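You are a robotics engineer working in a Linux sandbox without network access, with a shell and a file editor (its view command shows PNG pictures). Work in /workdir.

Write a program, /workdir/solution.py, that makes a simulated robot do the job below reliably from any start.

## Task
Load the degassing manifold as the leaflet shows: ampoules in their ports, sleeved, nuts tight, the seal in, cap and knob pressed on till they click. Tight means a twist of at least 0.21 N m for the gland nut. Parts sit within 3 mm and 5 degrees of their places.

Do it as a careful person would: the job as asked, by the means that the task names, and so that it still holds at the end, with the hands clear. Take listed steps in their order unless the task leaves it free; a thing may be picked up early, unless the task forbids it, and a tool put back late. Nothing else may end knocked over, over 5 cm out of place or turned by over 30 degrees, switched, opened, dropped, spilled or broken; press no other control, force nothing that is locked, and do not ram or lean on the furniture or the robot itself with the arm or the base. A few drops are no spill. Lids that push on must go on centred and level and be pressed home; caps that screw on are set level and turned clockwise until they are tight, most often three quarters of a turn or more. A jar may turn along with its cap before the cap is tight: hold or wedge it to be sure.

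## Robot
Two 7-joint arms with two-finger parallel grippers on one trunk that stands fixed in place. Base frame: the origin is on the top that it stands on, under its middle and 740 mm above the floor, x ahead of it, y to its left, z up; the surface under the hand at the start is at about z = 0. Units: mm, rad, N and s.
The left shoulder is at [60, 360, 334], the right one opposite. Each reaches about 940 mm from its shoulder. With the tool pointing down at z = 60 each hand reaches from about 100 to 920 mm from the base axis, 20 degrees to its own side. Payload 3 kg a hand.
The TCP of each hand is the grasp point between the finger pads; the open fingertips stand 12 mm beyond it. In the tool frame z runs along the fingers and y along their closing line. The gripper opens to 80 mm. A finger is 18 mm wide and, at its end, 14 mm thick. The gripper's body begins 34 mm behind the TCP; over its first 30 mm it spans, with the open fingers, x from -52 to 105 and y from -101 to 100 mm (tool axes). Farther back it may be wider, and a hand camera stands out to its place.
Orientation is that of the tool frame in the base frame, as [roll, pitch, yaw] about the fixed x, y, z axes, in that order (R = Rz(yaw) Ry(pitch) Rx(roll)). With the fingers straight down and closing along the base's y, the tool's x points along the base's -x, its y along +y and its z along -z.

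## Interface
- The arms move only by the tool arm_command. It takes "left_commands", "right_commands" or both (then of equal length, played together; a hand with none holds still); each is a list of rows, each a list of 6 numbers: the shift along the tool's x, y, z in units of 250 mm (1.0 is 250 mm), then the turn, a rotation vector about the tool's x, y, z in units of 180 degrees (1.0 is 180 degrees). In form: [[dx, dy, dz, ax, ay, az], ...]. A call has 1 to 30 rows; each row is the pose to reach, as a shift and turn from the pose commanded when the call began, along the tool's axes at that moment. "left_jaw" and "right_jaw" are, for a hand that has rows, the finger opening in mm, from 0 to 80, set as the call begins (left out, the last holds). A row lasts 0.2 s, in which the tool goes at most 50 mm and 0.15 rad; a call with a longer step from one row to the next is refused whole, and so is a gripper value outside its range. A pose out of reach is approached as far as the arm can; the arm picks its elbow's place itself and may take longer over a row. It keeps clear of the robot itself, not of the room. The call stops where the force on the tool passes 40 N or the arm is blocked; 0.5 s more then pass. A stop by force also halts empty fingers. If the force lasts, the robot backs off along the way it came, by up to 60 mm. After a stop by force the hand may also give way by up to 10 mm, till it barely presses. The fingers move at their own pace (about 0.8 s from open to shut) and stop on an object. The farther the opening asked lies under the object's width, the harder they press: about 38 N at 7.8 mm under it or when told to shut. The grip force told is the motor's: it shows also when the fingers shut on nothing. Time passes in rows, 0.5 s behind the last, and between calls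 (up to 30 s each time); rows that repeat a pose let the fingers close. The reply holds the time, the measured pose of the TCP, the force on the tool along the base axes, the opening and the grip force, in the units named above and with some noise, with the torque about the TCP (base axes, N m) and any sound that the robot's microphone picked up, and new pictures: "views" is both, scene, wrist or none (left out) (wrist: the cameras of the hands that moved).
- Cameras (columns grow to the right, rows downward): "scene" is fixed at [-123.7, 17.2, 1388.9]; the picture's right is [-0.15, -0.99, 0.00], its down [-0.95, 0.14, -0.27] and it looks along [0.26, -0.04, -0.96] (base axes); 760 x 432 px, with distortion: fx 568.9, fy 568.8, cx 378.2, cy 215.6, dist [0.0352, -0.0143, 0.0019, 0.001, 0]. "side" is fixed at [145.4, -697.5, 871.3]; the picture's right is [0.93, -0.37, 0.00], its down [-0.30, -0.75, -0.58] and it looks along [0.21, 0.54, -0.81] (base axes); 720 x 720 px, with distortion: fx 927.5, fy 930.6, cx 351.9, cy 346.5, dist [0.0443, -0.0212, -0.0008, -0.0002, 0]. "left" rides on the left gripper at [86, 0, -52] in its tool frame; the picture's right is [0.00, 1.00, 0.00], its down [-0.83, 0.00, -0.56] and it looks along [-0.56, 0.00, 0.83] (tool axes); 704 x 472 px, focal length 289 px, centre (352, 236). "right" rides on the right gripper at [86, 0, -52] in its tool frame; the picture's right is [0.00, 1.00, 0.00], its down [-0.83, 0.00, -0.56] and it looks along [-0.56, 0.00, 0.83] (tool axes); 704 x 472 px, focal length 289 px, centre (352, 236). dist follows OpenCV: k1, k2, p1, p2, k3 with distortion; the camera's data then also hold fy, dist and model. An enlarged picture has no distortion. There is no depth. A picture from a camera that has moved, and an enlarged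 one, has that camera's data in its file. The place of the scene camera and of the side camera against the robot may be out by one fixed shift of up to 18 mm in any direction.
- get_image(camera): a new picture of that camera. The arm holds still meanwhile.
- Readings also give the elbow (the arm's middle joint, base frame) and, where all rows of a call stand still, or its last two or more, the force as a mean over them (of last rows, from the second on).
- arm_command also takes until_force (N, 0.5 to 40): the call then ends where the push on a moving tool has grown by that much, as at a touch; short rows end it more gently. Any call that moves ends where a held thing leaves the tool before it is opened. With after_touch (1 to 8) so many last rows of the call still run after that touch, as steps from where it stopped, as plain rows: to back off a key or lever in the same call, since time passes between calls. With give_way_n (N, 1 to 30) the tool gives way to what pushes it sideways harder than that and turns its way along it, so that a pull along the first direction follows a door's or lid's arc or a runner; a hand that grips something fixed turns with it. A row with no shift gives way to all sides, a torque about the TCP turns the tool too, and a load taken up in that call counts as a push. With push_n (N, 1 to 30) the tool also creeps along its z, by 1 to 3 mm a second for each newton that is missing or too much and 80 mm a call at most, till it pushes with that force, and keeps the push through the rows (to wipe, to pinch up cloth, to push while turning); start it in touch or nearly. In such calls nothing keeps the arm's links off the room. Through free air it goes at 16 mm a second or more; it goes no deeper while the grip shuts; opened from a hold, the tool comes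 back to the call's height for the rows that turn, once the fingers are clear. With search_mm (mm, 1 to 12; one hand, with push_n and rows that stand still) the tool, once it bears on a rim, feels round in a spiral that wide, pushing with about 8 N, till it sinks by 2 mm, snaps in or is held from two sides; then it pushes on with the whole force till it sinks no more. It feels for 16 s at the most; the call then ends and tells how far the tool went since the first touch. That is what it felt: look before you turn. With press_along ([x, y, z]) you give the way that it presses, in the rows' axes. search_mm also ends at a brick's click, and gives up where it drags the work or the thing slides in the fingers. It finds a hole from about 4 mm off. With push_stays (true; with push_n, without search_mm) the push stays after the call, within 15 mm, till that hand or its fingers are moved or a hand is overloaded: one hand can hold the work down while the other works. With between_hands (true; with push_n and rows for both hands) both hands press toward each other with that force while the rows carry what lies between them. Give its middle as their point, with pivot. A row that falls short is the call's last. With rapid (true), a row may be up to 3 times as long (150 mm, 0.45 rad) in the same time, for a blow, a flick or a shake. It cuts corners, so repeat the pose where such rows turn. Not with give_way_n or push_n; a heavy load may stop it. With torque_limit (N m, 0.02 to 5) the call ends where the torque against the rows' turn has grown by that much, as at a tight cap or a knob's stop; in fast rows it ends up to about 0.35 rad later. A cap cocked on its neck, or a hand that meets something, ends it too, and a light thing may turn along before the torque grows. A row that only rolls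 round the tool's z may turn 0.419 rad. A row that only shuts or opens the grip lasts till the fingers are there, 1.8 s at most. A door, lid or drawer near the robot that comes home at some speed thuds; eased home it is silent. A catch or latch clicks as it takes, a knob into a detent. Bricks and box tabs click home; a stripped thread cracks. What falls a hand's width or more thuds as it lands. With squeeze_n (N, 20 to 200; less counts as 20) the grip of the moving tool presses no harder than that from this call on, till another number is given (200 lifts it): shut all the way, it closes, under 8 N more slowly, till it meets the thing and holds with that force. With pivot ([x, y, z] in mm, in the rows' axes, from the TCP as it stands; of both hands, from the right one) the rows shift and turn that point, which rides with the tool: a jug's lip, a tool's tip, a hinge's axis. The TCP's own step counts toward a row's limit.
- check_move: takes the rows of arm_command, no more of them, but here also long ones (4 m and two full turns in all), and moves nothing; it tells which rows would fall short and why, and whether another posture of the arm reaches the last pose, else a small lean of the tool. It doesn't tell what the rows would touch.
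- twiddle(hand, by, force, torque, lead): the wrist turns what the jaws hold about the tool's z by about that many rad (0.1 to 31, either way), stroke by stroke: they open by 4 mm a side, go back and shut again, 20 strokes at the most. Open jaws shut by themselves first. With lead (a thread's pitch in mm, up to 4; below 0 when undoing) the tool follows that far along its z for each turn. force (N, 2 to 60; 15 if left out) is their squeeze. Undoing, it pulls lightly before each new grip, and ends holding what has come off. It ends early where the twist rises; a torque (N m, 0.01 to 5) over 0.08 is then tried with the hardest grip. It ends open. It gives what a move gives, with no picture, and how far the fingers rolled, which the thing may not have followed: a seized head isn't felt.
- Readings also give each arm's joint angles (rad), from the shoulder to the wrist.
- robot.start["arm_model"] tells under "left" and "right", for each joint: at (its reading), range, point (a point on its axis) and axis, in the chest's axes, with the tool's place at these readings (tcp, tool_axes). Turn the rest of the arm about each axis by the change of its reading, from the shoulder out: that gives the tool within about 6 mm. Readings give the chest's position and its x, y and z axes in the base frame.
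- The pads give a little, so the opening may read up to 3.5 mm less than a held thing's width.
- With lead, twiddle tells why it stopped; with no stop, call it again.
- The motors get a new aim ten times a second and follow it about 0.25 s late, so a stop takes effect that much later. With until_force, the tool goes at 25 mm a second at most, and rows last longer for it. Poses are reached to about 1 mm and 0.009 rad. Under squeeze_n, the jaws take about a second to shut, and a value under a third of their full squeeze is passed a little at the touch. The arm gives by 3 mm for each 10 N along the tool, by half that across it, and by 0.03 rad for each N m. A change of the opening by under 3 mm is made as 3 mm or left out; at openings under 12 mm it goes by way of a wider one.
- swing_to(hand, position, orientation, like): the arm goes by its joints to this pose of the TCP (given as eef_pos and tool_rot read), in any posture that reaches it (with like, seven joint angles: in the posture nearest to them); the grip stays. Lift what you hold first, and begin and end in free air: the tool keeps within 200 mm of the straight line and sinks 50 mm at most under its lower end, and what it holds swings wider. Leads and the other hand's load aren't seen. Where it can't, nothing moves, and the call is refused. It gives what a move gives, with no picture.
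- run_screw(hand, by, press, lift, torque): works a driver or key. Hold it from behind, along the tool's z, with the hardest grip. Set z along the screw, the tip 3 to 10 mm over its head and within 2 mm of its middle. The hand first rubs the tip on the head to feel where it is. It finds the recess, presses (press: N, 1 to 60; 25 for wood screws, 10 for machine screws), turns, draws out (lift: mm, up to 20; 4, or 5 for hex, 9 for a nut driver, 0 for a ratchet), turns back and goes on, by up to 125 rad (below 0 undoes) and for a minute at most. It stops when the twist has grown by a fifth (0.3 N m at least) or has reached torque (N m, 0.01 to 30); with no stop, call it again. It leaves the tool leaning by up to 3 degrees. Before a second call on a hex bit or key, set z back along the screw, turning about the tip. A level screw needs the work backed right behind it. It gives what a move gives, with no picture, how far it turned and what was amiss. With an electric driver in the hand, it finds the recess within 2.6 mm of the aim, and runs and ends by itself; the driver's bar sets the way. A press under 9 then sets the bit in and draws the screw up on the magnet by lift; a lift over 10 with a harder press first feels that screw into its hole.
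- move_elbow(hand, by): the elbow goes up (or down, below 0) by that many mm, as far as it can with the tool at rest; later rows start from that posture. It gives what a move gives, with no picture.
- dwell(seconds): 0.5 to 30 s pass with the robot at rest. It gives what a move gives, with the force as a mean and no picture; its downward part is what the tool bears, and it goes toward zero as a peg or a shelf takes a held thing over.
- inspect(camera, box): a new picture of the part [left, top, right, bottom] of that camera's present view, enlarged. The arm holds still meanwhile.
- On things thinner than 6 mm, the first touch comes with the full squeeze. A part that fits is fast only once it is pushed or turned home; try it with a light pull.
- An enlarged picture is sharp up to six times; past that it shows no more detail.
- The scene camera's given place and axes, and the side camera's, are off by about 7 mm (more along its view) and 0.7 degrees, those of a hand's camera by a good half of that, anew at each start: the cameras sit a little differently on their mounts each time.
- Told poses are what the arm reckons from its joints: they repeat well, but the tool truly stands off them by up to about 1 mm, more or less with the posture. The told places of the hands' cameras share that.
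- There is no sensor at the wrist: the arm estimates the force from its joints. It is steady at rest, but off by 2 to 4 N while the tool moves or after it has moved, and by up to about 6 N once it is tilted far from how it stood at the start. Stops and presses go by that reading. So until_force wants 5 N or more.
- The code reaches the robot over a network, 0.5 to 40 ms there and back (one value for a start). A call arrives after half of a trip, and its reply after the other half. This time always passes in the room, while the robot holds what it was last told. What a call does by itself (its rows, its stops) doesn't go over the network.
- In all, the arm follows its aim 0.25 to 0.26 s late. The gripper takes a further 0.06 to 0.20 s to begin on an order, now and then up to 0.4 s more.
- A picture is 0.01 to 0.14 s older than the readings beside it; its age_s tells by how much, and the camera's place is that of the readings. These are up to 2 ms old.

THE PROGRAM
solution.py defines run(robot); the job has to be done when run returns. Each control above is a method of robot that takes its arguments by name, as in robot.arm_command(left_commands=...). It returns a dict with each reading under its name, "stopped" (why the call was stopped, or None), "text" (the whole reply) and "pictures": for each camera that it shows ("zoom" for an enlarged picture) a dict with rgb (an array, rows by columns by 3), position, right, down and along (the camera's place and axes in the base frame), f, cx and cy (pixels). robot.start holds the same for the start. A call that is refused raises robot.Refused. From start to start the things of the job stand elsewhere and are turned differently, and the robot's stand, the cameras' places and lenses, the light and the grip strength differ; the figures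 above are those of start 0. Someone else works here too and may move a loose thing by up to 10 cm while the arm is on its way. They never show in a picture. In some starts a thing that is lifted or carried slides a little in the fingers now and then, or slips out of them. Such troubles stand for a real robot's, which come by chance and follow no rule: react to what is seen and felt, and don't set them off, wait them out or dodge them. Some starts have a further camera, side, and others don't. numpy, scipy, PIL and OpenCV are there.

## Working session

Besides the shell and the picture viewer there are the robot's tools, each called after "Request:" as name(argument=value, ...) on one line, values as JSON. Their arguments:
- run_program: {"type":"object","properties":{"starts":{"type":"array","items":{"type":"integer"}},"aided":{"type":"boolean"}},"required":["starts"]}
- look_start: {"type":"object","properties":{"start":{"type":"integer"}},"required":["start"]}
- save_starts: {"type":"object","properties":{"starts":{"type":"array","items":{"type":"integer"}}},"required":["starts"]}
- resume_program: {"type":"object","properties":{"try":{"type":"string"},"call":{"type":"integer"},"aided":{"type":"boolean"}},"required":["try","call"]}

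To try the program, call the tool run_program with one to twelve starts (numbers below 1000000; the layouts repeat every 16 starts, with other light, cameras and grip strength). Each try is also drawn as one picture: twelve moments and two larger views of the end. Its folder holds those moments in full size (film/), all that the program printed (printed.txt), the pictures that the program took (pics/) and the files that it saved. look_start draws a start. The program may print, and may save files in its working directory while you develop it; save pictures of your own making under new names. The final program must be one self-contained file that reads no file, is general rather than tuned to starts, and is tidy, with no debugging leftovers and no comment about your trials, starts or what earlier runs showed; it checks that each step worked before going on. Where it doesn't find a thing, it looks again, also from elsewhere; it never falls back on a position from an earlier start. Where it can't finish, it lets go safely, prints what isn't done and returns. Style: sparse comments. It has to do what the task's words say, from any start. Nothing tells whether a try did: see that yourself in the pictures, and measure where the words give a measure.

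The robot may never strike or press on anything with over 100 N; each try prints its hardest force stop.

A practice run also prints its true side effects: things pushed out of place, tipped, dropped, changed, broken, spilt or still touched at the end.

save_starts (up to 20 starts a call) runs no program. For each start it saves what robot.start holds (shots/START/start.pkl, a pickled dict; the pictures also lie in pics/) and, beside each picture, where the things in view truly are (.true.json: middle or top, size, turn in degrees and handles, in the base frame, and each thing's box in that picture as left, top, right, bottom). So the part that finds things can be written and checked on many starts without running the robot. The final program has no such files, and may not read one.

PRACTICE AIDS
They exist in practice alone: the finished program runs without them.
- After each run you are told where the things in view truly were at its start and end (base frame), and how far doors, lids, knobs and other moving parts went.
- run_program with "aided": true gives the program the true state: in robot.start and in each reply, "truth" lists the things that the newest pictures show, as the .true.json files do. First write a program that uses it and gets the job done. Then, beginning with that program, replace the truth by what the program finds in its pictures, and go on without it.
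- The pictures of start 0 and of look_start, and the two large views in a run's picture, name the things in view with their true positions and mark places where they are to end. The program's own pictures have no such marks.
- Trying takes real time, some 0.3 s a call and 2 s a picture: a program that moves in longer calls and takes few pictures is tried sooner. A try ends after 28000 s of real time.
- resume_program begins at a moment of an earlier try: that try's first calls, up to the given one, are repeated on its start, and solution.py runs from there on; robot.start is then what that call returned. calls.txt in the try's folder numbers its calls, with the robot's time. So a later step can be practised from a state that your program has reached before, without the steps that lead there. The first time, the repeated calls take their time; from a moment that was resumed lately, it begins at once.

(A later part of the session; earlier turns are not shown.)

View /workdir/tmp/o.png

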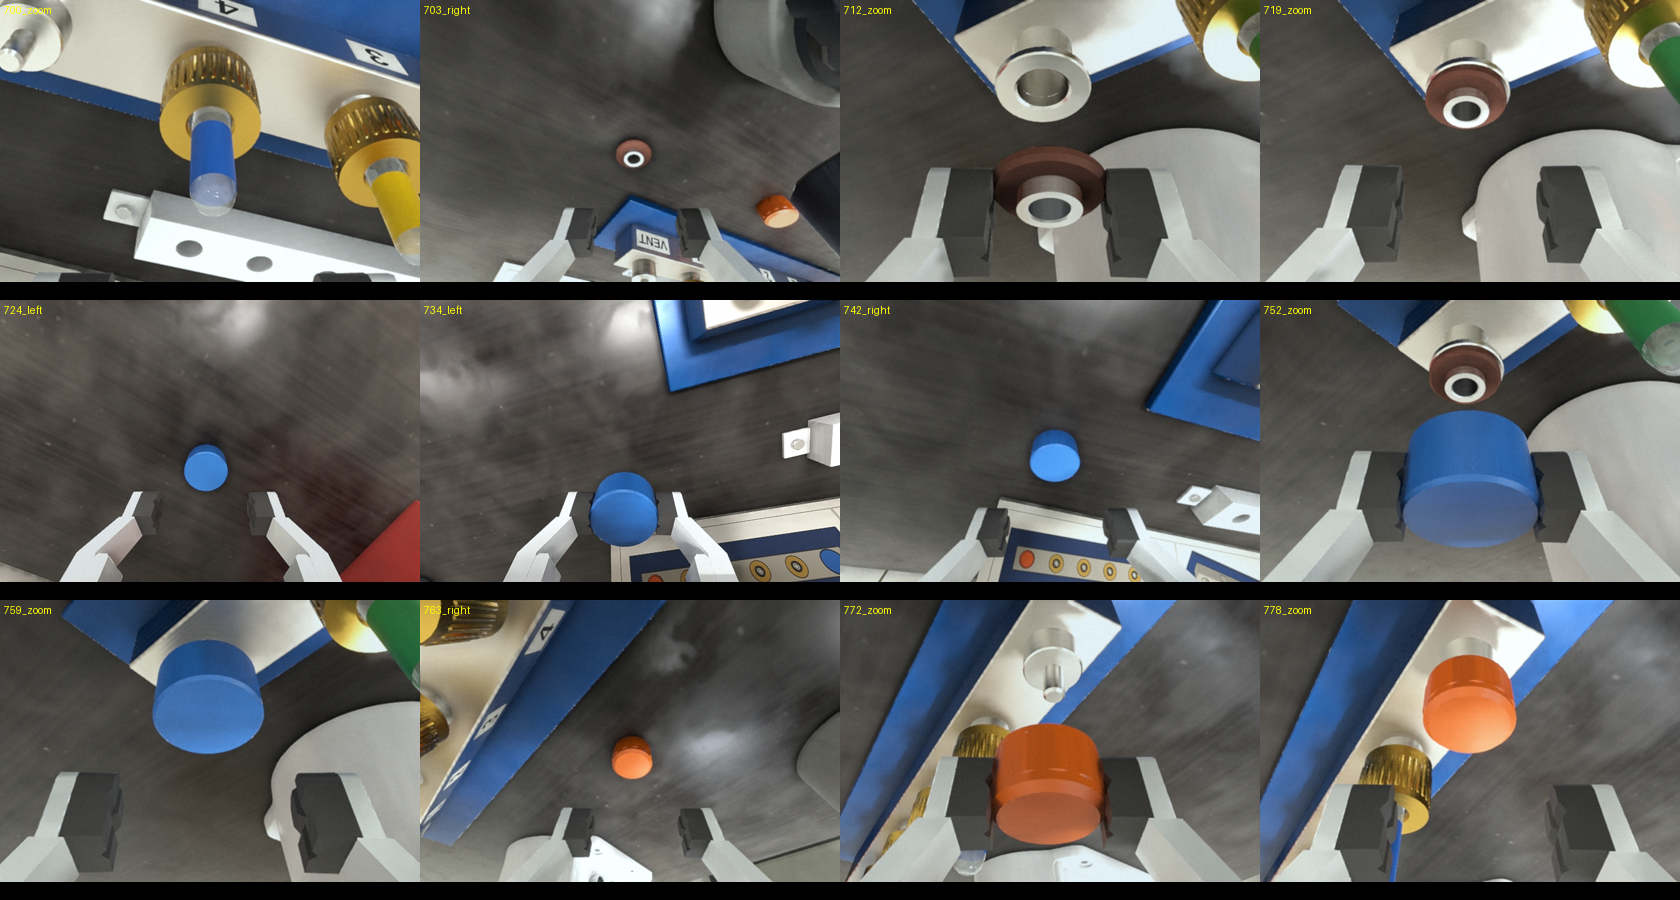

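```bash
cd /workdir && sed -n 1,520p solution.py
```

```text
"""Loads the degassing manifold as its leaflet shows, guided by the two hand cameras."""
from collections import namedtuple
from copy import copy
from dataclasses import dataclass, replace

import cv2
import numpy as np
from scipy.sparse.csgraph import dijkstra
from scipy.spatial.transform import Rotation

# Sizes in mm. grip: TCP over the part's foot; entry and seat: its foot as it meets its place and when home;
# doubt: how far over its seat it may read and yet be let go.
Kind = namedtuple("Kind", "colour radius height grip squeeze entry seat doubt push")
KINDS = {
    "ampoule": Kind(None, 6, 64, 45, 20, 54, 38, 6, 7),
    "sleeve": Kind("white", 10, 12, 16, 20, 102, 54, 4, 7),
    "nut": Kind("brass", 15, 23, 20, 30, 102, 51.5, 2.5, 7),
    "seal": Kind("brown", 14, 12, 16.5, 25, 58, 54, 2, 12),
    "cap": Kind("blue", 18, 20, 16, 60, 66, 49, 4, 22),
    "knob": Kind("orange", 15, 18, 16, 60, 66, 54, 4, 24),
}
# What shows of each kind, as radius and height from its foot up. Of an ampoule, that is its band.
PROFILES = {
    "ampoule": [(6.1, 36.9), (6.1, 58.2)],
    "sleeve": [(6.5, 0), (10, 0), (10, 12), (6.5, 12)],
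    "nut": [(10.8, 0), (15, 0), (15.5, 23), (6.6, 23)],
    "seal": [(14, 5.3), (14, 7.3), (13.3, 8.3), (7.5, 8.3), (7.5, 12.3), (4.9, 12.3)],
    "cap": [(15.5, 0), (18, 0), (18, 19), (17, 20), (0, 20)],
    "knob": [(4.5, 0.7), (15, 0.7), (15, 16.6), (13, 18.6), (0, 18.6)],
    "port": [(10.25, 38), (10.25, 54), (7, 54)],
    "gauge": [(15, 55), (15, 58), (8.7, 58)],
    "vent": [(12, 38), (12, 52), (4, 52), (4, 66), (0, 66)],
}
# Places along the manifold, from its middle.
PORTS = (93, 31, -31, -93)
GAUGE, VENT = 155, -155
FITTINGS = {**dict.fromkeys(PORTS, "port"), GAUGE: "gauge", VENT: "vent"}
LEAFLET_COLOURS = ("green", "red", "yellow", "blue")
STEPS = ([("ampoule", colour, along) for colour, along in zip(LEAFLET_COLOURS, PORTS)]
         + [(name, KINDS[name].colour, along) for name in ("sleeve", "nut") for along in PORTS]
         + [("seal", "brown", GAUGE), ("cap", "blue", GAUGE), ("knob", "orange", VENT)])
ONE_WAY_UP = ("nut", "cap", "knob")
NUT_HOME = 47.5
UP, CLOSING = np.array([0.0, 0.0, 1.0]), np.array([0.0, 1.0, 0.0])
CAMERA_PLACE = np.array([86.4, 0, -51.5])
CAMERA_AXES = np.array([[0, 1, 0], [-0.8274, 0, -0.5616], [-0.5616, 0, 0.8274]])


class Mishap(Exception):
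    """A step did not work and may be tried again."""


class Impasse(Exception):
    """The job cannot go on."""


def unit(v):
    return v / np.linalg.norm(v, axis=-1, keepdims=True)


def level(v):
    return unit(v * [1, 1, 0])


def apart(a, b):
    """Distance as seen from above."""
    return np.linalg.norm((a - b)[..., :2], axis=-1)


def wrap(angle):
    return (angle + np.pi) % (2 * np.pi) - np.pi


def spin(rotvec):
    return Rotation.from_rotvec(rotvec).as_matrix()


def tool_axes(yaw, lean=0.0):
    """Fingers down; at yaw 0 the camera is on the robot's side, and a positive lean raises it."""
    return spin(np.multiply.outer(yaw, UP)) @ np.diag([-1.0, 1, -1]) @ spin([0, lean, 0])


def grid(*axes):
    return np.stack(np.meshgrid(*axes, indexing="ij"), -1).reshape(-1, len(axes)).astype(float)


def placed(points, pose):
    """Points of a thing that stands at pose (x, y, yaw), in the base frame."""
    return np.asarray(points, float) @ spin(pose[2] * UP).T + [pose[0], pose[1], 0]


def block(pose, half_x, half_y, top):
    return placed(grid([-half_x, half_x], [-half_y, half_y], [0, top]), pose)


def ring(radius, z, y=0.0, count=36):
    angle = np.arange(count) * 2 * np.pi / count
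    return np.c_[radius * np.cos(angle), y + radius * np.sin(angle), np.full(count, z)]


# Upright solid: a rectangle widened by radius; slope leans its front face back.
Prism = namedtuple("Prism", "x y top radius half_x half_y yaw slope bottom", defaults=(0, 0, 0, 0, -999))
# How an arm stands at the start of a straight move, and how far down that leads.
Plan = namedtuple("Plan", "cost arm q position axes opening drop", defaults=(None, 0))
# Room that the hand keeps from things and over the bench.
TRAVEL, WORK = (12, 34), (2, 1)


def gap(prisms, points, radii=0.0):
    """Least distance of each set of points (or balls) from the prisms, counted up to 40 mm."""
    radii = np.broadcast_to(radii, points.shape[:-1])
    least = np.full(points.shape[:-1], 40.0)
    for b in prisms:
        dx, dy, z = points[..., 0] - b.x, points[..., 1] - b.y, points[..., 2]
        reach = radii + b.radius + np.hypot(b.half_x, b.half_y) + 40
        near = (z - radii < b.top + 40) & (abs(dx) < reach) & (abs(dy) < reach)
        dx, dy, z = dx[near], dy[near], z[near]
        u, v = dx * np.cos(b.yaw) + dy * np.sin(b.yaw), dy * np.cos(b.yaw) - dx * np.sin(b.yaw)
        u = np.maximum(u - b.half_x, (b.slope * z - u - b.half_x) / np.hypot(1, b.slope))
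        v = abs(v) - b.half_y
        side = np.hypot(np.maximum(u, 0), np.maximum(v, 0)) + np.minimum(np.maximum(u, v), 0) - b.radius
        end = np.maximum(z - b.top, b.bottom - z)
        distance = np.hypot(np.maximum(side, 0), np.maximum(end, 0))
        inside = np.minimum(np.maximum(side, end), 0)
        least[near] = np.minimum(least[near], distance + inside - radii[near])
    return least.min(-1)


def hand_points(opening):
    """Points on the gripper's outside, in the tool frame."""
    half, flanks = opening / 2, grid([-1, 1], np.linspace(-96, 96, 9), [-62, -103])
    flanks[:, 0] *= 27 - abs(flanks[:, 1]) / 11
    return np.vstack([
        flanks,
        grid([-18, -6, 6, 18], np.linspace(-94, 94, 17), [-34]),
        grid([-22, 22], np.linspace(-48, 48, 9), [-48]),
        grid([-18, 0, 18], [-101, 101], [-45, -70]),
        grid([-52, -30], [-16, 0, 16], [-44, -79]),
        grid([-11, 0, 11], [-13, 0, 13], [-11, 11]) @ spin([0, -0.6, 0]).T + [91, 0, -67],
        [[45, 0, -82], [65, 0, -74]],
        grid([-9, 0, 9], [-half, half], [12, 2, -8]),
        grid([-6, 6], [-half - 14, half + 14], [12]),
        grid([-9, 0, 9], [-half - 14, half + 14], [8, -8]),
        grid([-11, 11], [-half - 26, half + 26], [-24]),
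    ])


def balls(a, b, radius, count):
    return np.c_[np.linspace(a, b, count), np.full(count, radius)]


class Arm:
    """One arm's kinematics and shape, and what it was last told."""

    def __init__(self, start, side):
        model, chest = start["arm_model"][side], np.array(start["chest position"])
        self.side, self.sign = side, 1 if side == "left" else -1
        self.zero = np.array(model["at"])
        self.low, self.high = np.array(model["range"]).T
        self.points, self.axes = model["point"] + chest, unit(np.array(model["axis"]))
        self.tcp = model["tcp"] + chest
        self.tool = Rotation.from_matrix(np.transpose(model["tool_axes"])).as_matrix()
        self.shoulder, _, upper, elbow, wrist, _, flange = self.points
        s, a, z = self.shoulder, self.axes, self.tool[:, 2]
        fore, plate = a[4] * np.sign(a[4] @ (wrist - elbow)), -self.sign * a[5]
        hand = np.vstack([balls([0, -70, -70], [0, 70, -70], 42, 5), [[93, 0, -65, 20], [0, 0, -10, 30]]])
        hand[:, :3] = hand[:, :3] @ self.tool.T + self.tcp
        links = [
            (0, balls(s - 72 * a[1], s + 72 * a[1], 60, 5)),
            (2, balls(s, upper - 60 * unit(upper - s), 60, 6)),
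            (3, balls(elbow - 56 * a[3], elbow + 56 * a[3], 58, 3)),
            (4, balls(wrist - 310 * fore, wrist - 170 * fore, 58, 4)),
            (4, balls(wrist - 150 * fore + 45 * plate, wrist + 78 * plate, 52, 4)),
            (5, balls(wrist, flange - 107 * z, 50, 3)),
            (5, balls(flange - 145 * z, flange - 30 * z, 46, 4)),
            (6, hand),
        ]
        self.link = np.concatenate([[k] * len(b) for k, b in links])
        self.centres, self.radii = np.hsplit(np.vstack([b for _, b in links]), [3])
        self.radii = self.radii[:, 0]
        self.read(start)
        self.aim = self.pose
        self.mount, self.cast = np.zeros(6), np.ones(3)
        self.held, self.trail = None, []
        position, axes = np.array([[370.0, 330 * self.sign, 550]]), tool_axes(np.zeros(1))
        q = self.solve(position, axes, self.seeds(position, axes, False)[1][:1], 30)[0]
        self.parking = Plan(0, self, q[0], position[0], axes[0])

    def read(self, reply):
        value = lambda name: np.array(reply[f"{self.side}_{name}"], float)
        self.q, self.width = value("joint angles"), float(value("gripper_width"))
        self.pose = value("eef_pos"), Rotation.from_euler("xyz", value("tool_rot")).as_matrix()

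    def frames(self, q):
        turn, shift, turns, shifts = np.eye(3), np.zeros(3), [], []
        for axis, point, angle in zip(self.axes, self.points, (q - self.zero).T):
            k, angle = np.cross(np.eye(3), axis), angle[:, None, None]
            joint = np.eye(3) + np.sin(angle) * k + (1 - np.cos(angle)) * (k @ k)
            shift = shift + (turn @ (point - joint @ point)[..., None])[..., 0]
            turn = turn @ joint
            turns.append(turn)
            shifts.append(shift)
        return np.stack(turns, 1), np.stack(shifts, 1)

    def forward(self, q):
        turns, shifts = self.frames(q)
        return turns[:, 6] @ self.tcp + shifts[:, 6], turns[:, 6] @ self.tool

    def shape(self, q):
        turns, shifts = self.frames(q)
        return (turns[:, self.link] @ self.centres[..., None])[..., 0] + shifts[:, self.link]

    def solve(self, position, axes, q, rounds):
        """Postures for the given tool poses, from the postures q, and which of them were found."""
        middle = (self.low + self.high) / 2
        for _ in range(rounds):
            turns, shifts = self.frames(q)
            tcp = turns[:, 6] @ self.tcp + shifts[:, 6]
            twist = Rotation.from_matrix(axes @ (turns[:, 6] @ self.tool).transpose(0, 2, 1)).as_rotvec()
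            error = np.c_[(position - tcp) / 300, twist]
            about = (turns @ self.axes[..., None])[..., 0]
            pivots = (turns @ self.points[..., None])[..., 0] + shifts
            jacobian = np.concatenate([np.cross(about, tcp[:, None] - pivots) / 300, about], 2)
            normal = jacobian.transpose(0, 2, 1) @ jacobian + 3e-4 * np.eye(6)
            step = (jacobian @ np.linalg.solve(normal, error[..., None]))[..., 0]
            q = middle + wrap(q + step / np.maximum(1, abs(step).max(1, keepdims=True) / 0.4) - middle)
            q[:, 3] = np.maximum(q[:, 3], 0.52)
        return q, abs(error).max(1) < 2e-3

    def seeds(self, position, axes, unusual):
        """Starting postures for each tool pose: the plain one, or many with the elbow and wrist turned."""
        if unusual:
            low, high = [-1.7, -0.3, 0, 1.5, -3, -0.5, 0], [1.7, 1.3, 1, 2.9, 3, 2, 0]
            q = np.random.default_rng(0).uniform(low, high, (40, 7))
            q[:, 2] = -q[:, 0] * (0.5 + q[:, 2] / 2)
        else:
            q = np.array([[-0.7 * turn, 0.3, turn, 2, 0, 0.8, 0] for turn in (0, -0.5, 0.5)])
        index = np.repeat(np.arange(len(axes)), len(q))
        q = np.tile(q, (len(axes), 1))
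        out = position[index] - self.shoulder
        q[:, 0] += self.axes[0, 2] * np.arctan2(out[:, 1], out[:, 0])
        rest = self.forward(q)[1].transpose(0, 2, 1) @ axes[index]
        roll = np.arctan2(rest[:, 1, 0] - rest[:, 0, 1], rest[:, 0, 0] + rest[:, 1, 1])
        q[:, 6] = roll * np.sign(self.axes[6] @ self.tool[:, 2])
        return index, q

    def freedom(self, q):
        return np.minimum(q - self.low, self.high - q).min(-1)


class Planner:
    """Chooses postures and ways that keep the arms off the bench's things and each other."""

    def __init__(self, arms):
        self.arms = arms
        # The trunk counts as reaching far back, so that no arm goes round behind it.
        self.trunk = [Prism(0, 0, 60, 52), Prism(-15, 0, 130, 50), Prism(-540, 0, 2000, 45, 500)]
        self.trunk_corners = [np.vstack([ring(45, 0), ring(45, 330)])]
        for arm in arms:
            x, y, _ = arm.shoulder
            self.trunk += [Prism(x, y, 148, 105.5, bottom=28), Prism(x, y, 280, 86), Prism(-16, y, 30, 0, 84, 98)]
            column = np.vstack([ring(70, 0, y), ring(70, 330, y)]) + [x, 0, 0]
            self.trunk_corners += [grid([-100, 68], [y - 98, y + 98], [0, 30]), column]

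    def hand_room(self, position, axes, points, things, margins):
        points = points @ axes.transpose(0, 2, 1) + position[:, None]
        room = np.minimum(gap(things, points) - margins[0], gap(self.trunk, points))
        height = points[..., 2].min(1) - margins[1]
        return np.where(height > 0, room, np.minimum(room, height))

    def arm_room(self, arm, q, things, other_parked=False):
        def between(a, mine, b, theirs):
            distance = np.linalg.norm(a[:, :, None] - b[:, None], axis=-1) - mine[:, None] - theirs
            return distance.min((1, 2))

        other = next(a for a in self.arms if a is not arm)
        beside = other.shape((other.parking.q if other_parked else other.q)[None])
        centres, link, radii = arm.shape(q), arm.link, arm.radii
        outer, hand, inner = (link >= 3) & (link < 6), link == 6, link < 3
        return np.minimum.reduce([
            gap(things, centres[:, outer], radii[outer]) - 12,
            gap(self.trunk, centres[:, outer], radii[outer]),
            (centres[:, outer, 2] - radii[outer]).min(1) - 15,
            between(centres[:, link > 0], radii[link > 0], beside, other.radii) - (12 if other_parked else 22),
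            between(centres[:, link > 4], radii[link > 4], centres[:, inner], radii[inner]) - 15,
            between(centres[:, hand], radii[hand], centres[:, link == 4][:, :5], radii[link == 4][:5]) - 5,
        ])

    def options(self, arm, path, axes, opening, things, spared=(), unusual=False):
        """Plans, best first, for a straight path (positions by orientation) that starts in free air.

        Along the path the hand may come close to the things, and the spared ones don't count."""
        others, points = [b for b in things if b not in spared], hand_points(opening)
        room = self.hand_room(path[0], axes, points, things, TRAVEL)
        for position in path[1:]:
            room = np.minimum(room, self.hand_room(position, axes, points, others, WORK))
        path, axes, room = path[:, room > 0], axes[room > 0], room[room > 0]
        if not len(axes):
            return []
        index, q = arm.seeds(path[0], axes, unusual)
        first, cost = q, 4 / (room[index] + 1.5)
        for step, position in enumerate(path):
            q, found = arm.solve(position[index], axes[index], q, 8 if step else 30)
            first = first if step else q
            keep = found & (arm.freedom(q) > 0.07)
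            if not keep.any():
                return []
            index, q, first, cost = index[keep], q[keep], first[keep], cost[keep]
            slack = self.arm_room(arm, q, things, other_parked=True)
            strain = np.maximum(0, np.c_[0.45 - arm.freedom(q), 0.9 - q[:, 3], 0.6 - abs(q[:, 5])]) @ [6, 3, 4]
            cost = cost + (strain + 0.06 * np.maximum(0, 20 - slack)) / len(path) + np.where(slack > 0, 0, np.inf)
        cost += 0.3 * abs(first - arm.q).max(1) + 0.4 * abs(first[:, [2, 4]]).sum(1) + 0.1 * abs(first[:, 6] + 0.8)
        return [Plan(cost[i], arm, first[i], path[0, index[i]], axes[index[i]], opening, np.ptp(path[:, index[i], 2]))
                for i in np.argsort(cost) if np.isfinite(cost[i])]

    def room(self, arm, q, points, things, margins):
        return np.minimum(self.hand_room(*arm.forward(q), points, things, margins), self.arm_room(arm, q, things))

    def stops(self, arm, goal):
        """Postures that a way from the present one to goal may lead through."""
        between = np.linspace(arm.q, goal, 5)
        position, axes = arm.forward(between)
        position[1:4] = np.linspace(position[0], position[4], 5)[1:4]
        inward = level(arm.shoulder - position)
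        stops = [arm.solve(position + lift * UP + pull * inward, axes, between, 15)[0]
                 for lift in (0, 20, 50, 130, 260) for pull in (-120, 0, 120)]
        hubs = grid([arm.q[0], goal[0], -0.3], [-0.5, 0], [0], [2.3], [0], [1.2], [arm.q[6], goal[6]])
        scatter = np.repeat(between, 8, 0) + np.random.default_rng(0).normal(0, 0.35, (40, 7))
        stops = np.vstack(stops + [hubs, scatter] + arm.trail[-4:])
        return stops[arm.freedom(stops) > 0.08]

    def way(self, arm, goal, points, things, refused):
        """The postures to swing through, ending with goal."""
        def clear(a, b):
            if any(abs(np.r_[a, b] - pair).max() < 0.1 for pair in refused):
                return False
            q = np.linspace(a, b, int(abs(b - a).max() / 0.03) + 3)
            tcp = arm.forward(q)[0]
            if np.linalg.norm(tcp - np.linspace(tcp[0], tcp[-1], len(q)), axis=1).max() > 170:
                return False
            if tcp[:, 2].min() < min(tcp[0, 2], tcp[-1, 2]) - 40:
                return False
            room = self.room(arm, q, points, things, TRAVEL)
            tight_ends = [min(room[i], 0) - 1 + 30 * abs(q - q[i]).max(1) for i in (0, -1)]
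            return (room >= np.minimum(0, np.minimum(*tight_ends))).all()

        if clear(arm.q, goal):
            return [goal]
        stops = self.stops(arm, goal)
        nodes = np.vstack([arm.q, goal, stops[self.room(arm, stops, points, things, TRAVEL) > 2]])
        change = abs(nodes[:, None] - nodes)
        tilt = 1 + arm.forward(nodes)[1][:, 2, 2]
        time = 1 + change.max(2) + 0.3 * change.sum(2) + 4 * tilt
        checked = set()
        for _ in range(900):
            before = dijkstra(time, indices=0, return_predecessors=True)[1]
            if before[1] < 0:
                break
            route = [1]
            while route[0]:
                route.insert(0, before[route[0]])
            for leg in zip(route, route[1:]):
                if leg not in checked and not clear(*nodes[list(leg)]):
                    time[leg] = 0
                    break
                checked.add(leg)
            else:
                return list(nodes[route[1:]])
        raise Mishap("there is no clear way for the arm")


# Hue and its spread in degrees, and the least saturation.
HUES = {"blue": (215, 22, 0.3), "green": (140, 35, 0.25), "yellow": (47, 14, 0.3), "brass": (46, 18, 0.2),
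        "orange": (19, 13, 0.35), "red": (355, 16, 0.35), "brown": (5, 24, 0.16)}


def ramp(value, low, high):
    return np.clip((value - low) / (high - low), 0, 1)


def colour_cast(picture):
    """The colour that white things have in a picture of the whole bench."""
    pixels = np.reshape(picture["rgb"], (-1, 3)).astype(float)
    pixels = pixels[pixels.max(1) < 250]
    white = np.median(pixels[pixels.min(1) > np.percentile(pixels.min(1), 85)], axis=0)
    return white / white.mean()


class View:
    """A hand camera's picture, and where it was taken from."""

    def __init__(self, picture, arm):
        raw = np.asarray(picture["rgb"], np.float32)
        self.rgb = cv2.GaussianBlur(np.float32(np.minimum(raw / arm.cast, 255 / arm.cast.max())), (0, 0), 0.7)
        self.glare_credit = 0.45
        self.f, self.centre = picture["f"], np.array([picture["cx"], picture["cy"]]) - 0.5
        self.arm, self.tool, self.opening = arm, arm.pose, arm.width
        self.correct(arm.mount)
        self.clear = cv2.erode(1 - self.cover(self.fingers(), 1), np.ones((5, 5)), borderValue=0)
        self.maps = {}

    def correct(self, mount):
        """Takes in the camera's error on its mount: a shift and a turn."""
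        tcp, axes = self.tool
        self.position = tcp + axes @ (CAMERA_PLACE + mount[:3])
        self.axes = spin(mount[3:]) @ CAMERA_AXES @ axes.T

    def depth(self, points):
        return (points - self.position) @ self.axes[2]

    def scale(self, points):
        """Pixels to a millimetre."""
        return self.f / np.maximum(self.depth(points), 30)

    def shows_well(self, points, scale=0.55):
        steepness = unit(self.position - points)[..., 2]
        clear = self.read(self.clear, self.project(points)) > 0.9
        return (self.scale(points) * steepness > scale) & (steepness > 0.45) & clear

    def project(self, points):
        local = (points - self.position) @ self.axes.T
        return self.f * local[..., :2] / np.maximum(local[..., 2:], 1) + self.centre

    def read(self, image, pixels):
        """The image's values between its pixels; zero outside."""
        flat = np.clip(pixels.reshape(-1, 2), -9, 9999).astype(np.float32)
        padded = np.resize(flat, (len(flat) // 1000 + 1, 1000, 2))
        values = cv2.remap(image, padded, None, cv2.INTER_LINEAR).reshape(-1, *image.shape[2:])
        return values[:len(flat)].reshape(pixels.shape[:-1] + image.shape[2:])

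    def colour(self, name, credit=0.0):
        """How much each pixel looks that colour, from 0 to 1; at least credit where glare may have washed it out."""
        if (name, credit) not in self.maps:
            hue, saturation, value = cv2.split(cv2.cvtColor(self.rgb, cv2.COLOR_RGB2HSV))
            saturation, brightest = saturation * value / (value + 15), np.percentile(value, 99.8)
            glare = self.rgb.min(2) > 0.9 * brightest
            if name == "white":
                likeness = ramp(value / np.percentile(value, 97), 0.4, 0.6) * ramp(saturation, 0.35, 0.25)
            else:
                middle, spread, least = HUES[name]
                off = abs((hue - middle + 180) % 360 - 180)
                likeness = ramp(off, spread + 4, spread - 4) * ramp(saturation, least - 0.05, least + 0.1)
                glare |= (value > 0.93 * brightest) & (off < 55) & (saturation < 0.5)
            self.maps[name, credit] = np.float32(np.maximum(likeness, credit * glare))
        return self.maps[name, credit]

    def cover(self, solids, margin=0):
        """The part of the picture that convex solids, given by their corners, take up."""
        mask = np.zeros(self.rgb.shape[:2], np.uint8)
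        for corners in solids:
            depth = self.depth(corners)
            ahead, behind = corners[depth > 20], corners[depth <= 20]
            share = (20 - self.depth(behind)) / (self.depth(ahead)[:, None] - self.depth(behind))
            cut = behind + share[..., None] * (ahead[:, None] - behind)
            if len(ahead):
                pixels = self.project(np.vstack([ahead, cut.reshape(-1, 3)]))
                cv2.fillConvexPoly(mask, cv2.convexHull(np.int32(np.round(pixels))), 1)
        return cv2.dilate(mask, np.ones((2 * margin + 1,) * 2)).astype(np.float32)

    def fingers(self):
        half, (tcp, axes) = self.opening / 2, self.tool
        tip = grid([-9.5, 9.5], [half - 1, half + 15], [13, -10])
        root = np.vstack([tip[1::2], grid([-13, 13], [half + 8, half + 34], [-36])])
        palm = grid([-28, 28], [-104, 104], [-33, -40])
        solids = [part * [1, side, 1] for part in (tip, root) for side in (-1, 1)] + [palm]
        return [corners @ axes.T + tcp for corners in solids]

    def hide(self, solids):
        self.clear = self.clear * (1 - self.cover(solids, 2))

    def unhidden(self, edges, solids=()):
        return edges[self.read(self.clear * (1 - self.cover(solids, 2)), self.project(edges[:, :3])) > 0.9]

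    def across(self, edges):
        """Where edge points lie in the picture, and the direction across each edge there."""
        pixels = self.project(edges[..., :3])
        along = unit(self.project(edges[..., :3] + 0.05 * edges[..., 3:]) - pixels + 1e-9)
        return pixels, along[..., ::-1] * [-1, 1]

    def slopes(self, colour):
        if ("slopes", colour) not in self.maps:
            tone = cv2.GaussianBlur(4 * self.colour(colour), (0, 0), 1) if colour else np.sqrt(self.rgb + 10)
            self.maps["slopes", colour] = [np.atleast_3d(cv2.Sobel(tone, -1, k, 1 - k, scale=1 / 8)) for k in (1, 0)]
        return self.maps["slopes", colour]

    def contrast(self, pixels, normals, colour=None):
        """How sharply the picture changes along the normals, beyond what it changes across them.

        With a colour, only edges count that lead out of that colour."""
        dx, dy = (self.read(slope, pixels) for slope in self.slopes(colour))
        nx, ny = normals[..., :1], normals[..., 1:]
        along = -(dx * nx + dy * ny)[..., 0] if colour else np.linalg.norm(dx * nx + dy * ny, axis=-1)
        return np.maximum(along - np.linalg.norm(dx * ny - dy * nx, axis=-1), 0)

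    def edge_maps(self):
        """For each of eight directions, how clear an edge across it lies at or beside each pixel."""
        if "edges" not in self.maps:
            dx, dy = self.slopes(None)
            xx, xy, yy = (dx * dx).sum(2), (dx * dy).sum(2), (dy * dy).sum(2)
            directions = np.float32(ring(1, 0, count=16)[:8])
            along = [abs(xx * c * c + 2 * xy * c * s + yy * s * s) ** 0.5 for c, s, _ in directions]
            self.maps["edges"] = np.zeros((8, *xx.shape), np.float32)
            for k, (c, s, _) in enumerate(directions):
                steps = [np.c_[np.eye(2), [side * c, side * s]] for side in (-1, 1)]
                beside = [cv2.warpAffine(along[k], step, xx.shape[::-1]) for step in steps]
                ridge = ramp(along[k] - along[k - 4], 0.15, 0.6) * (along[k] >= np.maximum(*beside))
                self.maps["edges"][k] = cv2.dilate(ridge, None)
        return self.maps["edges"]

    def support(self, edges, shifts):
        """For the edges shifted by each of the shifts: whether each point is on an edge (1), off (-1) or hidden (0)."""
        maps, normals = self.edge_maps(), self.across(edges)[1]
        direction = np.round(np.arctan2(normals[:, 1], normals[:, 0]) * 8 / np.pi).astype(int) % 8
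        pixels = np.round(self.project(edges[:, :3] + shifts[:, None]))
        x, y = np.clip(pixels, 0, np.array(maps.shape[:0:-1]) - 1).astype(int).T
        return ((2 * maps[direction[:, None], y, x] - 1) * self.clear[y, x]).T

    def pinned(self, edges):
        """Whether the edges are found in more than one direction."""
        normals = self.across(edges)[1][self.support(edges, np.zeros((1, 3)))[0] > 0]
```

```bash
cd /workdir && grep -n "^class \|^def " solution.py; grep -n "twiddle" -A1 runs/060_start506/calls.txt | head -20
```

```text
49:class Mishap(Exception):
53:class Impasse(Exception):
57:def unit(v):
61:def level(v):
65:def apart(a, b):
70:def wrap(angle):
74:def spin(rotvec):
78:def tool_axes(yaw, lean=0.0):
83:def grid(*axes):
87:def placed(points, pose):
92:def block(pose, half_x, half_y, top):
96:def ring(radius, z, y=0.0, count=36):
109:def gap(prisms, points, radii=0.0):
129:def hand_points(opening):
148:def balls(a, b, radius, count):
152:class Arm:
251:class Planner:
377:def ramp(value, low, high):
381:def colour_cast(picture):
389:class View:
537:def fit_edges(views, model, values, prior, leeway, reaches, colour=None):
561:def line(a, b, step=4):
568:def rim(radius, z, y=0.0, count=36):
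572:def frame(half_x, half_y, z, step=4):
577:def moved(edges, axes, shift):
581:def find_pattern(views, pattern, xs, ys, yaws):
602:class Part:
696:def match(view, guesses, *spans):
715:def fit_pose(views, edges, pivot, leeway, reaches, colour=None):
725:def adjust(view, part, leeway):
731:def seen_in_hand(view, held):
743:class Bench:
995:class Rig:
1192:class Lookout(Rig):
1313:class Handling(Lookout):
1544:class Job(Handling):
1748:def run(robot):
```

```bash
cd /workdir && sed -n 1313,1757p solution.py
```

```text
class Handling(Lookout):
    """Takes up loose parts, and brings those that are fallen or hard to reach within easy reach."""

    HOVER, DRAW = 55, 25
    LEANS, UTMOST_LEANS = np.array([0, 0.3, -0.3, -0.45, 0.6, 0.75, 0.85, 0.9]), (-0.56, 0.95)

    def __init__(self, robot):
        super().__init__(robot)
        self.taken_from = None

    def descent(self, ends, part):
        """The way down to a part, from over whatever stands next to it in the manifold."""
        top = max((p.prism.top for p in self.bench.fitted if apart(p.middle, part.middle) < 60), default=0)
        return ends + max(self.HOVER, top + 32 - ends[0, 2]) * UP, ends

    def pick_plans(self, arm, part, lean=0.0, unusual=False):
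        """Plans to come down on a part. A leaning hand goes as low as it can, and may grip a little short."""
        def extra(plan):
            sight = np.linspace(part.focus, plan.position + plan.axes @ CAMERA_PLACE, 30)[3:]
            return 0.1 * apart(plan.position, part.middle) + 1.5 * (slack == 8) + 6 * (gap(others, sight) < 2)

        others = [b for b in self.bench.things() if b != part.prism]
        yaws = part.heading + (np.arange(48) * np.pi / 24 if lean else self.YAWS)
        along = abs(tool_axes(yaws)[:, :, 1] @ part.axis)
        yaws = yaws[(along < 0.12) | (along > 0.995)]
        axes = tool_axes(np.tile(yaws, 2 if lean else 1), lean)
        if part.upright and not lean:
            grasp = np.tile(part.foot + KINDS[part.kind].grip * UP, (len(axes), 1))
        else:
            floor = part.middle[2] - part.width(UP) / 2
            lowest = floor + 1.5 + (floor > 3) - (hand_points(0) @ axes[0].T)[:, 2].min()
            short = np.where(np.arange(len(axes)) < len(yaws), 6, 6 + 2.5 / max(abs(np.sin(lean)), 0.3))[:, None]
            grasp = part.middle + max(lowest - part.middle[2], 1) * UP - short * axes[:, :, 2] * [1, 1, 0]
        widths = np.round([part.width(closing) for closing in axes[:, :, 1]])
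        for slack in (28 if lean > 0.86 else 16, 8):
            plans = []
            for width in set(widths):
                path = self.descent(grasp[widths == width], part)
                plans += self.plans(arm, path, axes[widths == width], width + slack, [part.prism], unusual)
            if plans:
                break
        return sorted((p._replace(cost=p.cost + extra(p)) for p in plans), key=lambda p: p.cost)

    def approach(self, plan, part):
        """Goes over the part and looks. Gives the part as it is seen, and the plan set right."""
        arm, self.lost_at = plan.arm, part.middle
        self.travel(plan)
        self.jaws(arm, plan.opening)
        view = self.look(arm)
        self.notice(view)
        seen = self.bench.identify(view, part)
        if seen and part.kind not in ONE_WAY_UP and seen.axis @ part.axis < 0:
            part = part.flipped
        same = seen and (seen.kind, seen.colour) == (part.kind, part.colour) and seen.axis @ part.axis > 0.92
        turn = wrap(seen.heading - part.heading) if same and part.lying else 0
        if not same or abs(turn) > 0.45 or np.linalg.norm(seen.middle - part.middle) > 10:
            self.fallen |= not part.upright or part.foot[2] > 3
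            self.shunned += [] if seen else [plan.q]
            raise Mishap(f"the {part.kind} has been moved")
        turn = spin(turn * UP)
        plan = plan._replace(position=seen.middle + turn @ (plan.position - part.middle), axes=turn @ plan.axes)
        others = [b for b in self.bench.things() if b != seen.prism]
        path = plan.position - grid([0], [0], np.linspace(0, plan.drop, 9))
        if self.planner.hand_room(path, plan.axes[None], hand_points(plan.opening), others, (-1, -4)).min() < -0.7:
            raise Mishap(f"something is in the way of the {part.kind}")
        return plan, seen

    def lower(self, plan):
        low = plan.position - plan.drop * UP
        self.slide(plan.arm, low + 34 * UP, plan.axes)
        self.slide(plan.arm, low, step=4, until_force=10)
        if plan.arm.pose[0][2] > low[2] + 2.5:
            self.shunned.append(plan.q)
            raise Mishap("the hand met something on its way down")

    def pick(self, plan, part):
        plan, part = self.approach(plan, part)
        arm = plan.arm
        self.lower(plan)
        if not self.grip(arm, part.width(plan.axes[:, 1]), KINDS[part.kind].squeeze):
            self.jaws(arm, plan.opening)
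            raise Mishap(f"the {part.kind} was not in the fingers")
        held = part.moved(-arm.pose[0]).moved(0, arm.pose[1].T)
        arm.held, self.taken_from = held.moved(-held.middle * CLOSING), part.middle * [1, 1, 0]
        self.bench.loose.remove(part)
        self.slide(arm, plan.position, plan.axes, step=14)

    def release_lean(self, axis, name):
        """The lean at which a part, with that axis in the hand, settles nearest to upright, and how near (-1 to 1)."""
        rises = axis[0] * np.sin(self.LEANS) - axis[2] * np.cos(self.LEANS)
        rises = rises if name in ONE_WAY_UP else abs(rises)
        settles = (rises > 0.8) | (abs(rises) < 0.25) | (rises < -0.97)
        best = np.where(settles, rises - 0.01 * abs(self.LEANS), -2).argmax()
        return self.LEANS[best], rises[best]

    def retaking_plans(self, part, takers):
        """Plans for one of those arms to take a part; if it lies, for either arm to take it and stand it up."""
        if not part.lying:
            return [plan for arm in takers for plan in self.pick_plans(arm, part)]
        return [plan for arm in self.arms for lean in (-0.3, 0.6) for plan in self.pick_plans(arm, part, lean)
                if self.release_lean(part.axis @ plan.axes, part.kind)[1] > 0.8]

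    def free_spots(self, part, arms):
        """Clear spots of the bench: those first that are near, and easy to reach for this arm and one of the others."""
        if part.kind == "ampoule":
            return [self.taken_from]
        spots = self.bench.place(0) + grid(np.arange(-200, 261, 25), np.arange(-425, 426, 25), [0])
        things = self.bench.things() + self.planner.trunk
        spots = spots[gap(things, spots[:, None] + 5 * UP, KINDS[part.kind].radius) > 39]
        strain = lambda arm: np.maximum(abs(apart(spots, arm.shoulder) - 490) - 60, 0)
        effort = strain(self.working) + np.min([strain(arm) for arm in arms], 0)
        effort += 0.2 * apart(spots, self.working.pose[0])
        return [*spots[np.argsort(effort)], self.taken_from]

    def set_down(self, takers):
        """Puts the held part on a free spot, best where one of those arms can take it; an ampoule, into the rack."""
        arm, choices, served = self.working, [], 0
        part, opening = arm.held, arm.width + 16
        axes = tool_axes(self.YAWS, self.release_lean(part.axis, part.kind)[0])
        leaning = part.moved(0, axes[0])
        height = max(leaning.width(UP) / 2 - leaning.middle[2], 1.5 - (hand_points(opening) @ axes[0].T)[:, 2].min())
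        for rank, spot in enumerate(self.free_spots(part, takers)):
            down = spot + height * UP - axes @ part.middle * [1, 1, 0]
            for plan in self.plans(arm, (down + self.HOVER * UP, down + 2 * UP), axes, opening)[:1]:
                there = part.moved(0, plan.axes).settled.resting(spot)
                costs = [taking.cost for taking in self.retaking_plans(there, takers)]
                choices.append((plan.cost + 0.5 * min(costs, default=50) + 0.05 * served, plan, there))
                served += bool(costs)
            if served == 8 or served and rank > 70:
                break
        if not choices:
            raise Mishap("there is no free spot on the bench")
        self.put(*min(choices, key=lambda choice: choice[0])[1:])

    def put(self, plan, there):
        arm = plan.arm
        self.travel(plan)
        self.settle(arm)
        self.notice(self.look(arm))
        if gap([p.prism for p in self.bench.loose], there.middle[None]) < 34:
            raise Mishap("the spot is not free")
        self.slide(arm, plan.position - (self.HOVER - 30) * UP)
        self.slide(arm, plan.position - self.HOVER * UP, step=2, until_force=6)
        if plan.position[2] - arm.pose[0][2] < self.HOVER - 20:
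            raise Mishap("the part met something on its way down")
        self.bench.add(there)
        self.jaws(arm, plan.opening)
        self.slide(arm, plan.position, plan.axes, step=14)

    def corner_plans(self, arm, part):
        """Plans for a part in a tight corner: the wide-open hand stands to one side and draws it in as it shuts."""
        spot, points, plans = self.bench.floor(part.middle), hand_points(80), []
        neighbours = [p.prism for p in self.bench.loose if p is not part]
        others, shutting = [b for b in self.bench.things() if b != part.prism], hand_points(2 * KINDS[part.kind].radius)
        for lean, tilt, side in grid([0.6, 0.9, 0.95] + [0.15, 0.3, -0.3] * bool(spot[2]), [0, 0.09], [-1, 1]):
            axes = spin(np.outer(np.arange(96) * np.pi / 48, UP)) @ spin([side * tilt, 0, 0]) @ tool_axes(0, lean)
            across = side * level(axes[:, :, 1])
            aside = np.array([(35 - part.width(way) / 2) * way for way in across])
            height = 1.5 + bool(spot[2]) - (points @ axes[0].T)[:, 2].min()
            low = spot - aside - 7 * axes[:, :, 2] * [1, 1, 0] + height * UP
            clear = gap(neighbours, spot - np.linspace(0, 55, 6)[:, None] * across[:, None]) > KINDS[part.kind].radius
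            clear &= gap(others, shutting @ axes.transpose(0, 2, 1) + low[:, None]) > 1
            if clear.any():
                plans += self.plans(arm, self.descent(low[clear], part), axes[clear], 80, [part.prism], True)
        return plans

    def draw_plans(self, arm, part):
        """Plans to reach in low, just past the middle of a part that is close to the robot, and to draw it out."""
        radius, spot, yaws = KINDS[part.kind].radius, self.bench.floor(part.middle), np.arange(96) * np.pi / 48
        things = [b for b in self.bench.things() if b != part.prism] + self.planner.trunk
        out = -level(tool_axes(yaws, 1)[:, :, 2])
        room = gap(things, spot + 5 * UP + np.linspace(0, self.DRAW * out, 6, axis=1))
        clear, plans = room > min(gap(things, spot[None] + 5 * UP), radius + 3) - 0.5, []
        for lean, slack in grid([0.85, 0.95, 1, 1.05], [12, 36]) if clear.any() else ():
            axes = tool_axes(yaws[clear], lean)
            opening, tip = max(part.width(closing) for closing in axes[:, :, 1]) + slack, axes @ [-9, 0, 12]
            height = 1.5 - (hand_points(opening) @ axes[0].T)[:, 2].min()
            overlap = part.width(UP) - 1.5 - (height + tip[0, 2])
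            short = min(overlap / np.tan(lean), 18 * np.cos(lean)) - 1.5
            inner = spot + height * UP - tip * [1, 1, 0] + short * out[clear]
            outer = inner + self.DRAW * out[clear]
            if overlap > 2.5:
                found = self.plans(arm, [outer + self.HOVER * UP, outer, inner], axes, opening, [part.prism], True)
                plans += [plan._replace(cost=plan.cost + 0.3 * short + 8 / overlap) for plan in found[:1]]
        return plans

    def draw_out(self, plan, part):
        plan, part = self.approach(plan, part)
        arm, low, shift = plan.arm, plan.position - plan.drop * UP, -self.DRAW * level(plan.axes[:, 2])
        self.lower(plan)
        try:
            self.slide(arm, low - shift, step=4, until_force=10)
            if self.grip(arm, part.width(plan.axes[:, 1]), 20):
                self.bench.loose = [p.moved(shift) if p is part else p for p in self.bench.loose]
        finally:
            self.slide(arm, low, plan.axes, step=4, until_force=15)
            self.jaws(arm, plan.opening)
            self.slide(arm, plan.position, plan.axes, step=14)
        self.lost_at, self.fallen = part.middle, True
        self.notice(self.look(arm), True)

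    def free(self, part):
        """Takes a fallen or ill-placed part in any way that serves, or else takes away a neighbour of it."""
        def cost(plan, lean):
            rise = self.release_lean(part.axis @ plan.axes, part.kind)[1]
            return plan.cost + (lean in self.UTMOST_LEANS) + (2 * lean ** 2 if part.upright else -20 * rise)

        choices = []
        for lean in (*self.LEANS, *self.UTMOST_LEANS):
            for arm in self.arms:
                plans = self.pick_plans(arm, part, lean) or self.pick_plans(arm, part, lean, True)
                choices += [plan._replace(cost=cost(plan, lean)) for plan in plans]
            if part.upright and choices and min(plan.cost for plan in choices) < 2 + 2 * lean ** 2:
                break
        choices = choices or [plan for arm in self.arms for plan in self.corner_plans(arm, part)]
        if choices:
            return self.pick(self.easiest(choices), part)
        # The seal's rim is too low to be drawn by.
        choices = [plan for arm in self.arms if part.kind != "seal" for plan in self.draw_plans(arm, part)]
        if choices:
            return self.draw_out(self.easiest(choices), part)
        near = [p for p in self.bench.loose
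                if p is not part and p.kind != "ampoule" and apart(p.middle, part.middle) < 75]
        plans = [(plan.cost, plan, p) for p in near for arm in self.arms for plan in self.pick_plans(arm, p)[:1]]
        if plans:
            return self.pick(*min(plans, key=lambda choice: choice[0])[1:])
        self.shunned, self.lost_at = [], part.middle
        self.look_again(part)
        raise Mishap(f"the {part.kind} is out of reach")


class Job(Handling):
    """The steps of the leaflet."""

    # Tries at one step, and tries at fitting a part before it is set down and taken anew.
    TRIES, MISSES = 18, 4

    def __init__(self, robot):
        super().__init__(robot)
        self.to_do, self.misses = list(STEPS), 0

    def do(self):
        self.survey()
        self.persist(self.clear_corners, tries=self.TRIES)
        while self.to_do:
            self.shunned, self.misses = [], 0
            self.persist(self.load, *self.to_do[0], tries=self.TRIES)
            del self.to_do[0]

    def withdraw(self, attempt):
        if self.working and self.working.held:
            self.set_down(self.arms)
        self.park()

    def clear_corners(self, attempt):
        """Brings out the parts that no upright hand could take once the ampoules stand in the manifold."""
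        for _ in range(15):
            held = self.working and self.working.held
            if held:
                place = next(along for name, _, along in self.to_do if name == held.kind)
                self.set_down(self.placers(held.kind, place))
            self.search()
            self.bench.fitted = [Part("ampoule", None, self.bench.place(along, 38), UP) for along in PORTS]
            stuck = [p for p in self.bench.loose
                     if p.kind != "ampoule" and not any(self.pick_plans(arm, p) for arm in self.arms)]
            self.bench.fitted = []
            if not stuck or attempt == self.TRIES - 1:
                return
            self.free(max(stuck, key=lambda p: min(np.linalg.norm(p.foot - arm.shoulder) for arm in self.arms)))

    def load(self, name, colour, along, attempt):
        self.fallen |= attempt > 1
        first_time = not self.bench.fitted_at(along, name)
        if first_time:
            self.fetch(name, colour, along)
            self.insert(along)
        if name == "nut":
            self.tighten(along, first_time)
        if first_time or name == "nut":
            self.let_go(name)
        if name in ("cap", "knob") and not self.clicked:
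            self.press_home(name, along)
        self.verify(name, along)

    def place_plans(self, arms, name, along):
        kind = KINDS[name]
        path = [self.bench.place(along, z + kind.grip) for z in (kind.entry + 26, kind.seat)]
        axes, opening = tool_axes(self.YAWS), 2 * kind.radius + 10
        for unusual in (False, True):
            plans = [plan for arm in arms
                     for plan in self.plans(arm, path, axes, opening, self.bench.at(along), unusual)[:1]]
            if plans:
                return plans
        self.shunned = []
        raise Mishap("its place is out of reach")

    def placers(self, name, along):
        """The arms that reach a place, and how hard it is for each."""
        return {plan.arm: plan.cost for plan in self.place_plans(self.arms, name, along)}

    def fetch(self, name, colour, along):
        """Gets a part upright into a hand that reaches its place, after setting it right if need be."""
        placers = self.placers(name, along)
        for _ in range(7):
            held = self.working and self.working.held
            if held:
                well_held = held.axis[2] < -0.99 and self.misses < self.MISSES
                if (held.kind, held.colour) == (name, colour) and self.working in placers and well_held:
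                    return
                self.set_down(placers)
            self.misses = 0
            self.search()
            parts = sorted(self.bench.named(name, colour), key=lambda part: -part.axis[2])
            choices = [(plan._replace(cost=plan.cost + cost), part) for part in parts if part.upright
                       for arm, cost in placers.items() for plan in self.pick_plans(arm, part)[:1]]
            if choices:
                best = self.easiest([plan for plan, _ in choices])
                self.pick(*next(choice for choice in choices if choice[0] is best))
            else:
                self.misses = self.MISSES
                self.free(parts[0])
        raise Mishap(f"the {name} could not be taken")

    def go_over(self, arms, name, along):
        """Brings a hand over a place and looks at that and at what it holds. Gives the place as it is seen."""
        self.travel(self.easiest(self.place_plans(arms, name, along)))
        arm, kind = self.working, KINDS[name]
        self.settle(arm)
        region = [ring(kind.radius + 8, z) + arm.aim[0] for z in (kind.height - kind.grip + 6, -kind.grip - 8)]
        view = self.look(arm, np.vstack(region + [ring(26, 45) + self.bench.place(along)]))
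        if arm.held:
            arm.held = seen_in_hand(view, arm.held)
        self.bench.find_place(view, along, [arm.held.moved(*view.tool).hull()] if arm.held else [])
        return self.bench.place(along)

    def insert(self, along):
        arm, self.clicked = self.working, False
        kind = KINDS[arm.held.kind]
        self.misses += 1
        target = self.go_over([arm], arm.held.kind, along)
        over_foot, posture = -arm.aim[1] @ arm.held.foot, arm.q
        foot = lambda: arm.pose[0][2] - over_foot[2]
        self.slide(arm, target + (kind.entry + 4) * UP + over_foot, step=12, rest=1)
        self.to_height(arm, max(kind.entry - 5, kind.seat) + over_foot[2], step=1.5, until_force=7)
        if foot() > kind.entry - 2 and self.misses > 1:
            self.play(arm, np.zeros((3, 6)), arm.aim, push_n=8, search_mm=3)
        if foot() < kind.entry - 2:
            if foot() > kind.seat + 8:
                self.to_height(arm, kind.seat + 5 + over_foot[2], step=4, until_force=8)
            self.to_height(arm, kind.seat - 1 - 0.5 * kind.push + over_foot[2], step=1.5, until_force=kind.push)
        if foot() > kind.seat + kind.doubt and not self.clicked:
            self.shunned.append(posture)
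            raise Mishap(f"the {arm.held.kind} did not go home")
        home = NUT_HOME if arm.held.kind == "nut" else kind.seat
        self.bench.fitted.append(replace(arm.held, foot=self.bench.place(along, home), axis=UP))

    def tighten(self, along, in_hand):
        """Turns the nut clockwise, stroke by stroke, until it stands fast and the fingers ride over its ribs.

        That takes about twice the twist asked for, and shows in the opening more surely than in the arm's torque."""
        kind, height = KINDS["nut"], 71.5
        opening = 2 * kind.radius + 8
        if not in_hand:
            target = self.go_over(self.arms, "nut", along)
            self.jaws(self.working, opening)
            self.slide(self.working, target + 115 * UP)
            self.to_height(self.working, height, step=4, until_force=10)
        arm, free_run, ribs = self.working, 16.0 * in_hand, 0
        arm.held, centre = None, np.r_[arm.aim[0][:2], height]
        try:
            for stroke in range(30):
                if (stroke or not in_hand) and not self.grip(arm, 2 * kind.radius, kind.squeeze):
                    raise Mishap("the nut was lost")
                on = self.roll_range(arm, opening, self.bench.at(along))[1]
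                run_down = min(on, free_run)
                if run_down:
                    self.roll(arm, run_down)
                    free_run -= run_down
                for _ in range(int((on - run_down) / 0.39)):
                    before = arm.width
                    self.roll(arm, 0.39, step=0.2, torque_limit=1)
                    ribs += arm.width > before + 0.4
                    if ribs == 3:
                        return self.settle(arm)
                self.jaws(arm, opening)
                if np.linalg.norm(arm.aim[0] - centre) > 1.5:
                    self.slide(arm, centre, step=4, until_force=10)
                back, on = self.roll_range(arm, opening, self.bench.at(along))
                if on - back < 0.45:
                    self.shunned.append(arm.q)
                    raise Mishap("there is no room to turn the nut")
                self.roll(arm, back)
            raise Mishap("the nut does not come tight")
        except Mishap:
            self.let_go("nut")
            raise

    def let_go(self, name):
        kind = KINDS[name]
        self.jaws(self.working, 2 * kind.radius + 10)
        self.to_height(self.working, max(kind.entry, kind.seat + kind.height) + 35, rest=1)

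    def press_home(self, name, along):
        """Presses a cap or knob down with the shut fingers."""
        target, kind = self.go_over(self.arms, name, along), KINDS[name]
        arm, touch = self.working, kind.seat + kind.height + 12
        self.slide(arm, target + (touch + 20) * UP)
        self.jaws(arm, 0, squeeze_n=20)
        self.to_height(arm, touch - 20, step=1.2, until_force=32)
        self.to_height(arm, touch + 20, step=8)
        self.let_go(name)
        if not self.clicked:
            self.verify(name, along)
            raise Mishap(f"the {name} does not click")

    def verify(self, name, along):
        """Sees that the part sits in its place. If it does not, it counts as loose again."""
        part, spot = self.bench.fitted_at(along, name), self.bench.place(along)
        ampoule = [spot + np.vstack([ring(6, 68), ring(6, 102)])] if name in ("sleeve", "nut") else []
        for again in (False, True):
            if again:
                self.shunned.append(self.working.q)
                self.go_over(self.arms, name, along)
            view = self.look(self.working, spot + np.vstack([ring(28, 40), ring(28, 105)]))
            view.hide(ampoule)
            if match(view, [part], (-2, 2), (-2, 2), (-2, 4))[1] > 0.1:
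                return
        self.bench.fitted.remove(part)
        self.lost_at, self.fallen = spot, True
        stuck, score = match(view, [part], (-2, 2), (-2, 2), (4, 45))
        if score > self.bench.FAIR_MATCH:
            self.bench.loose.append(stuck)
        raise Mishap(f"the {name} is not in its place")


def run(robot):
    job = Job(robot)
    try:
        job.do()
    except Exception as problem:
        print(f"Not done: {', '.join(f'{colour} {name}' for name, colour, _ in job.to_do)} ({problem})")
    try:
        job.persist(job.withdraw)
    except Mishap as problem:
        print(f"The hands are not parked ({problem})")
```

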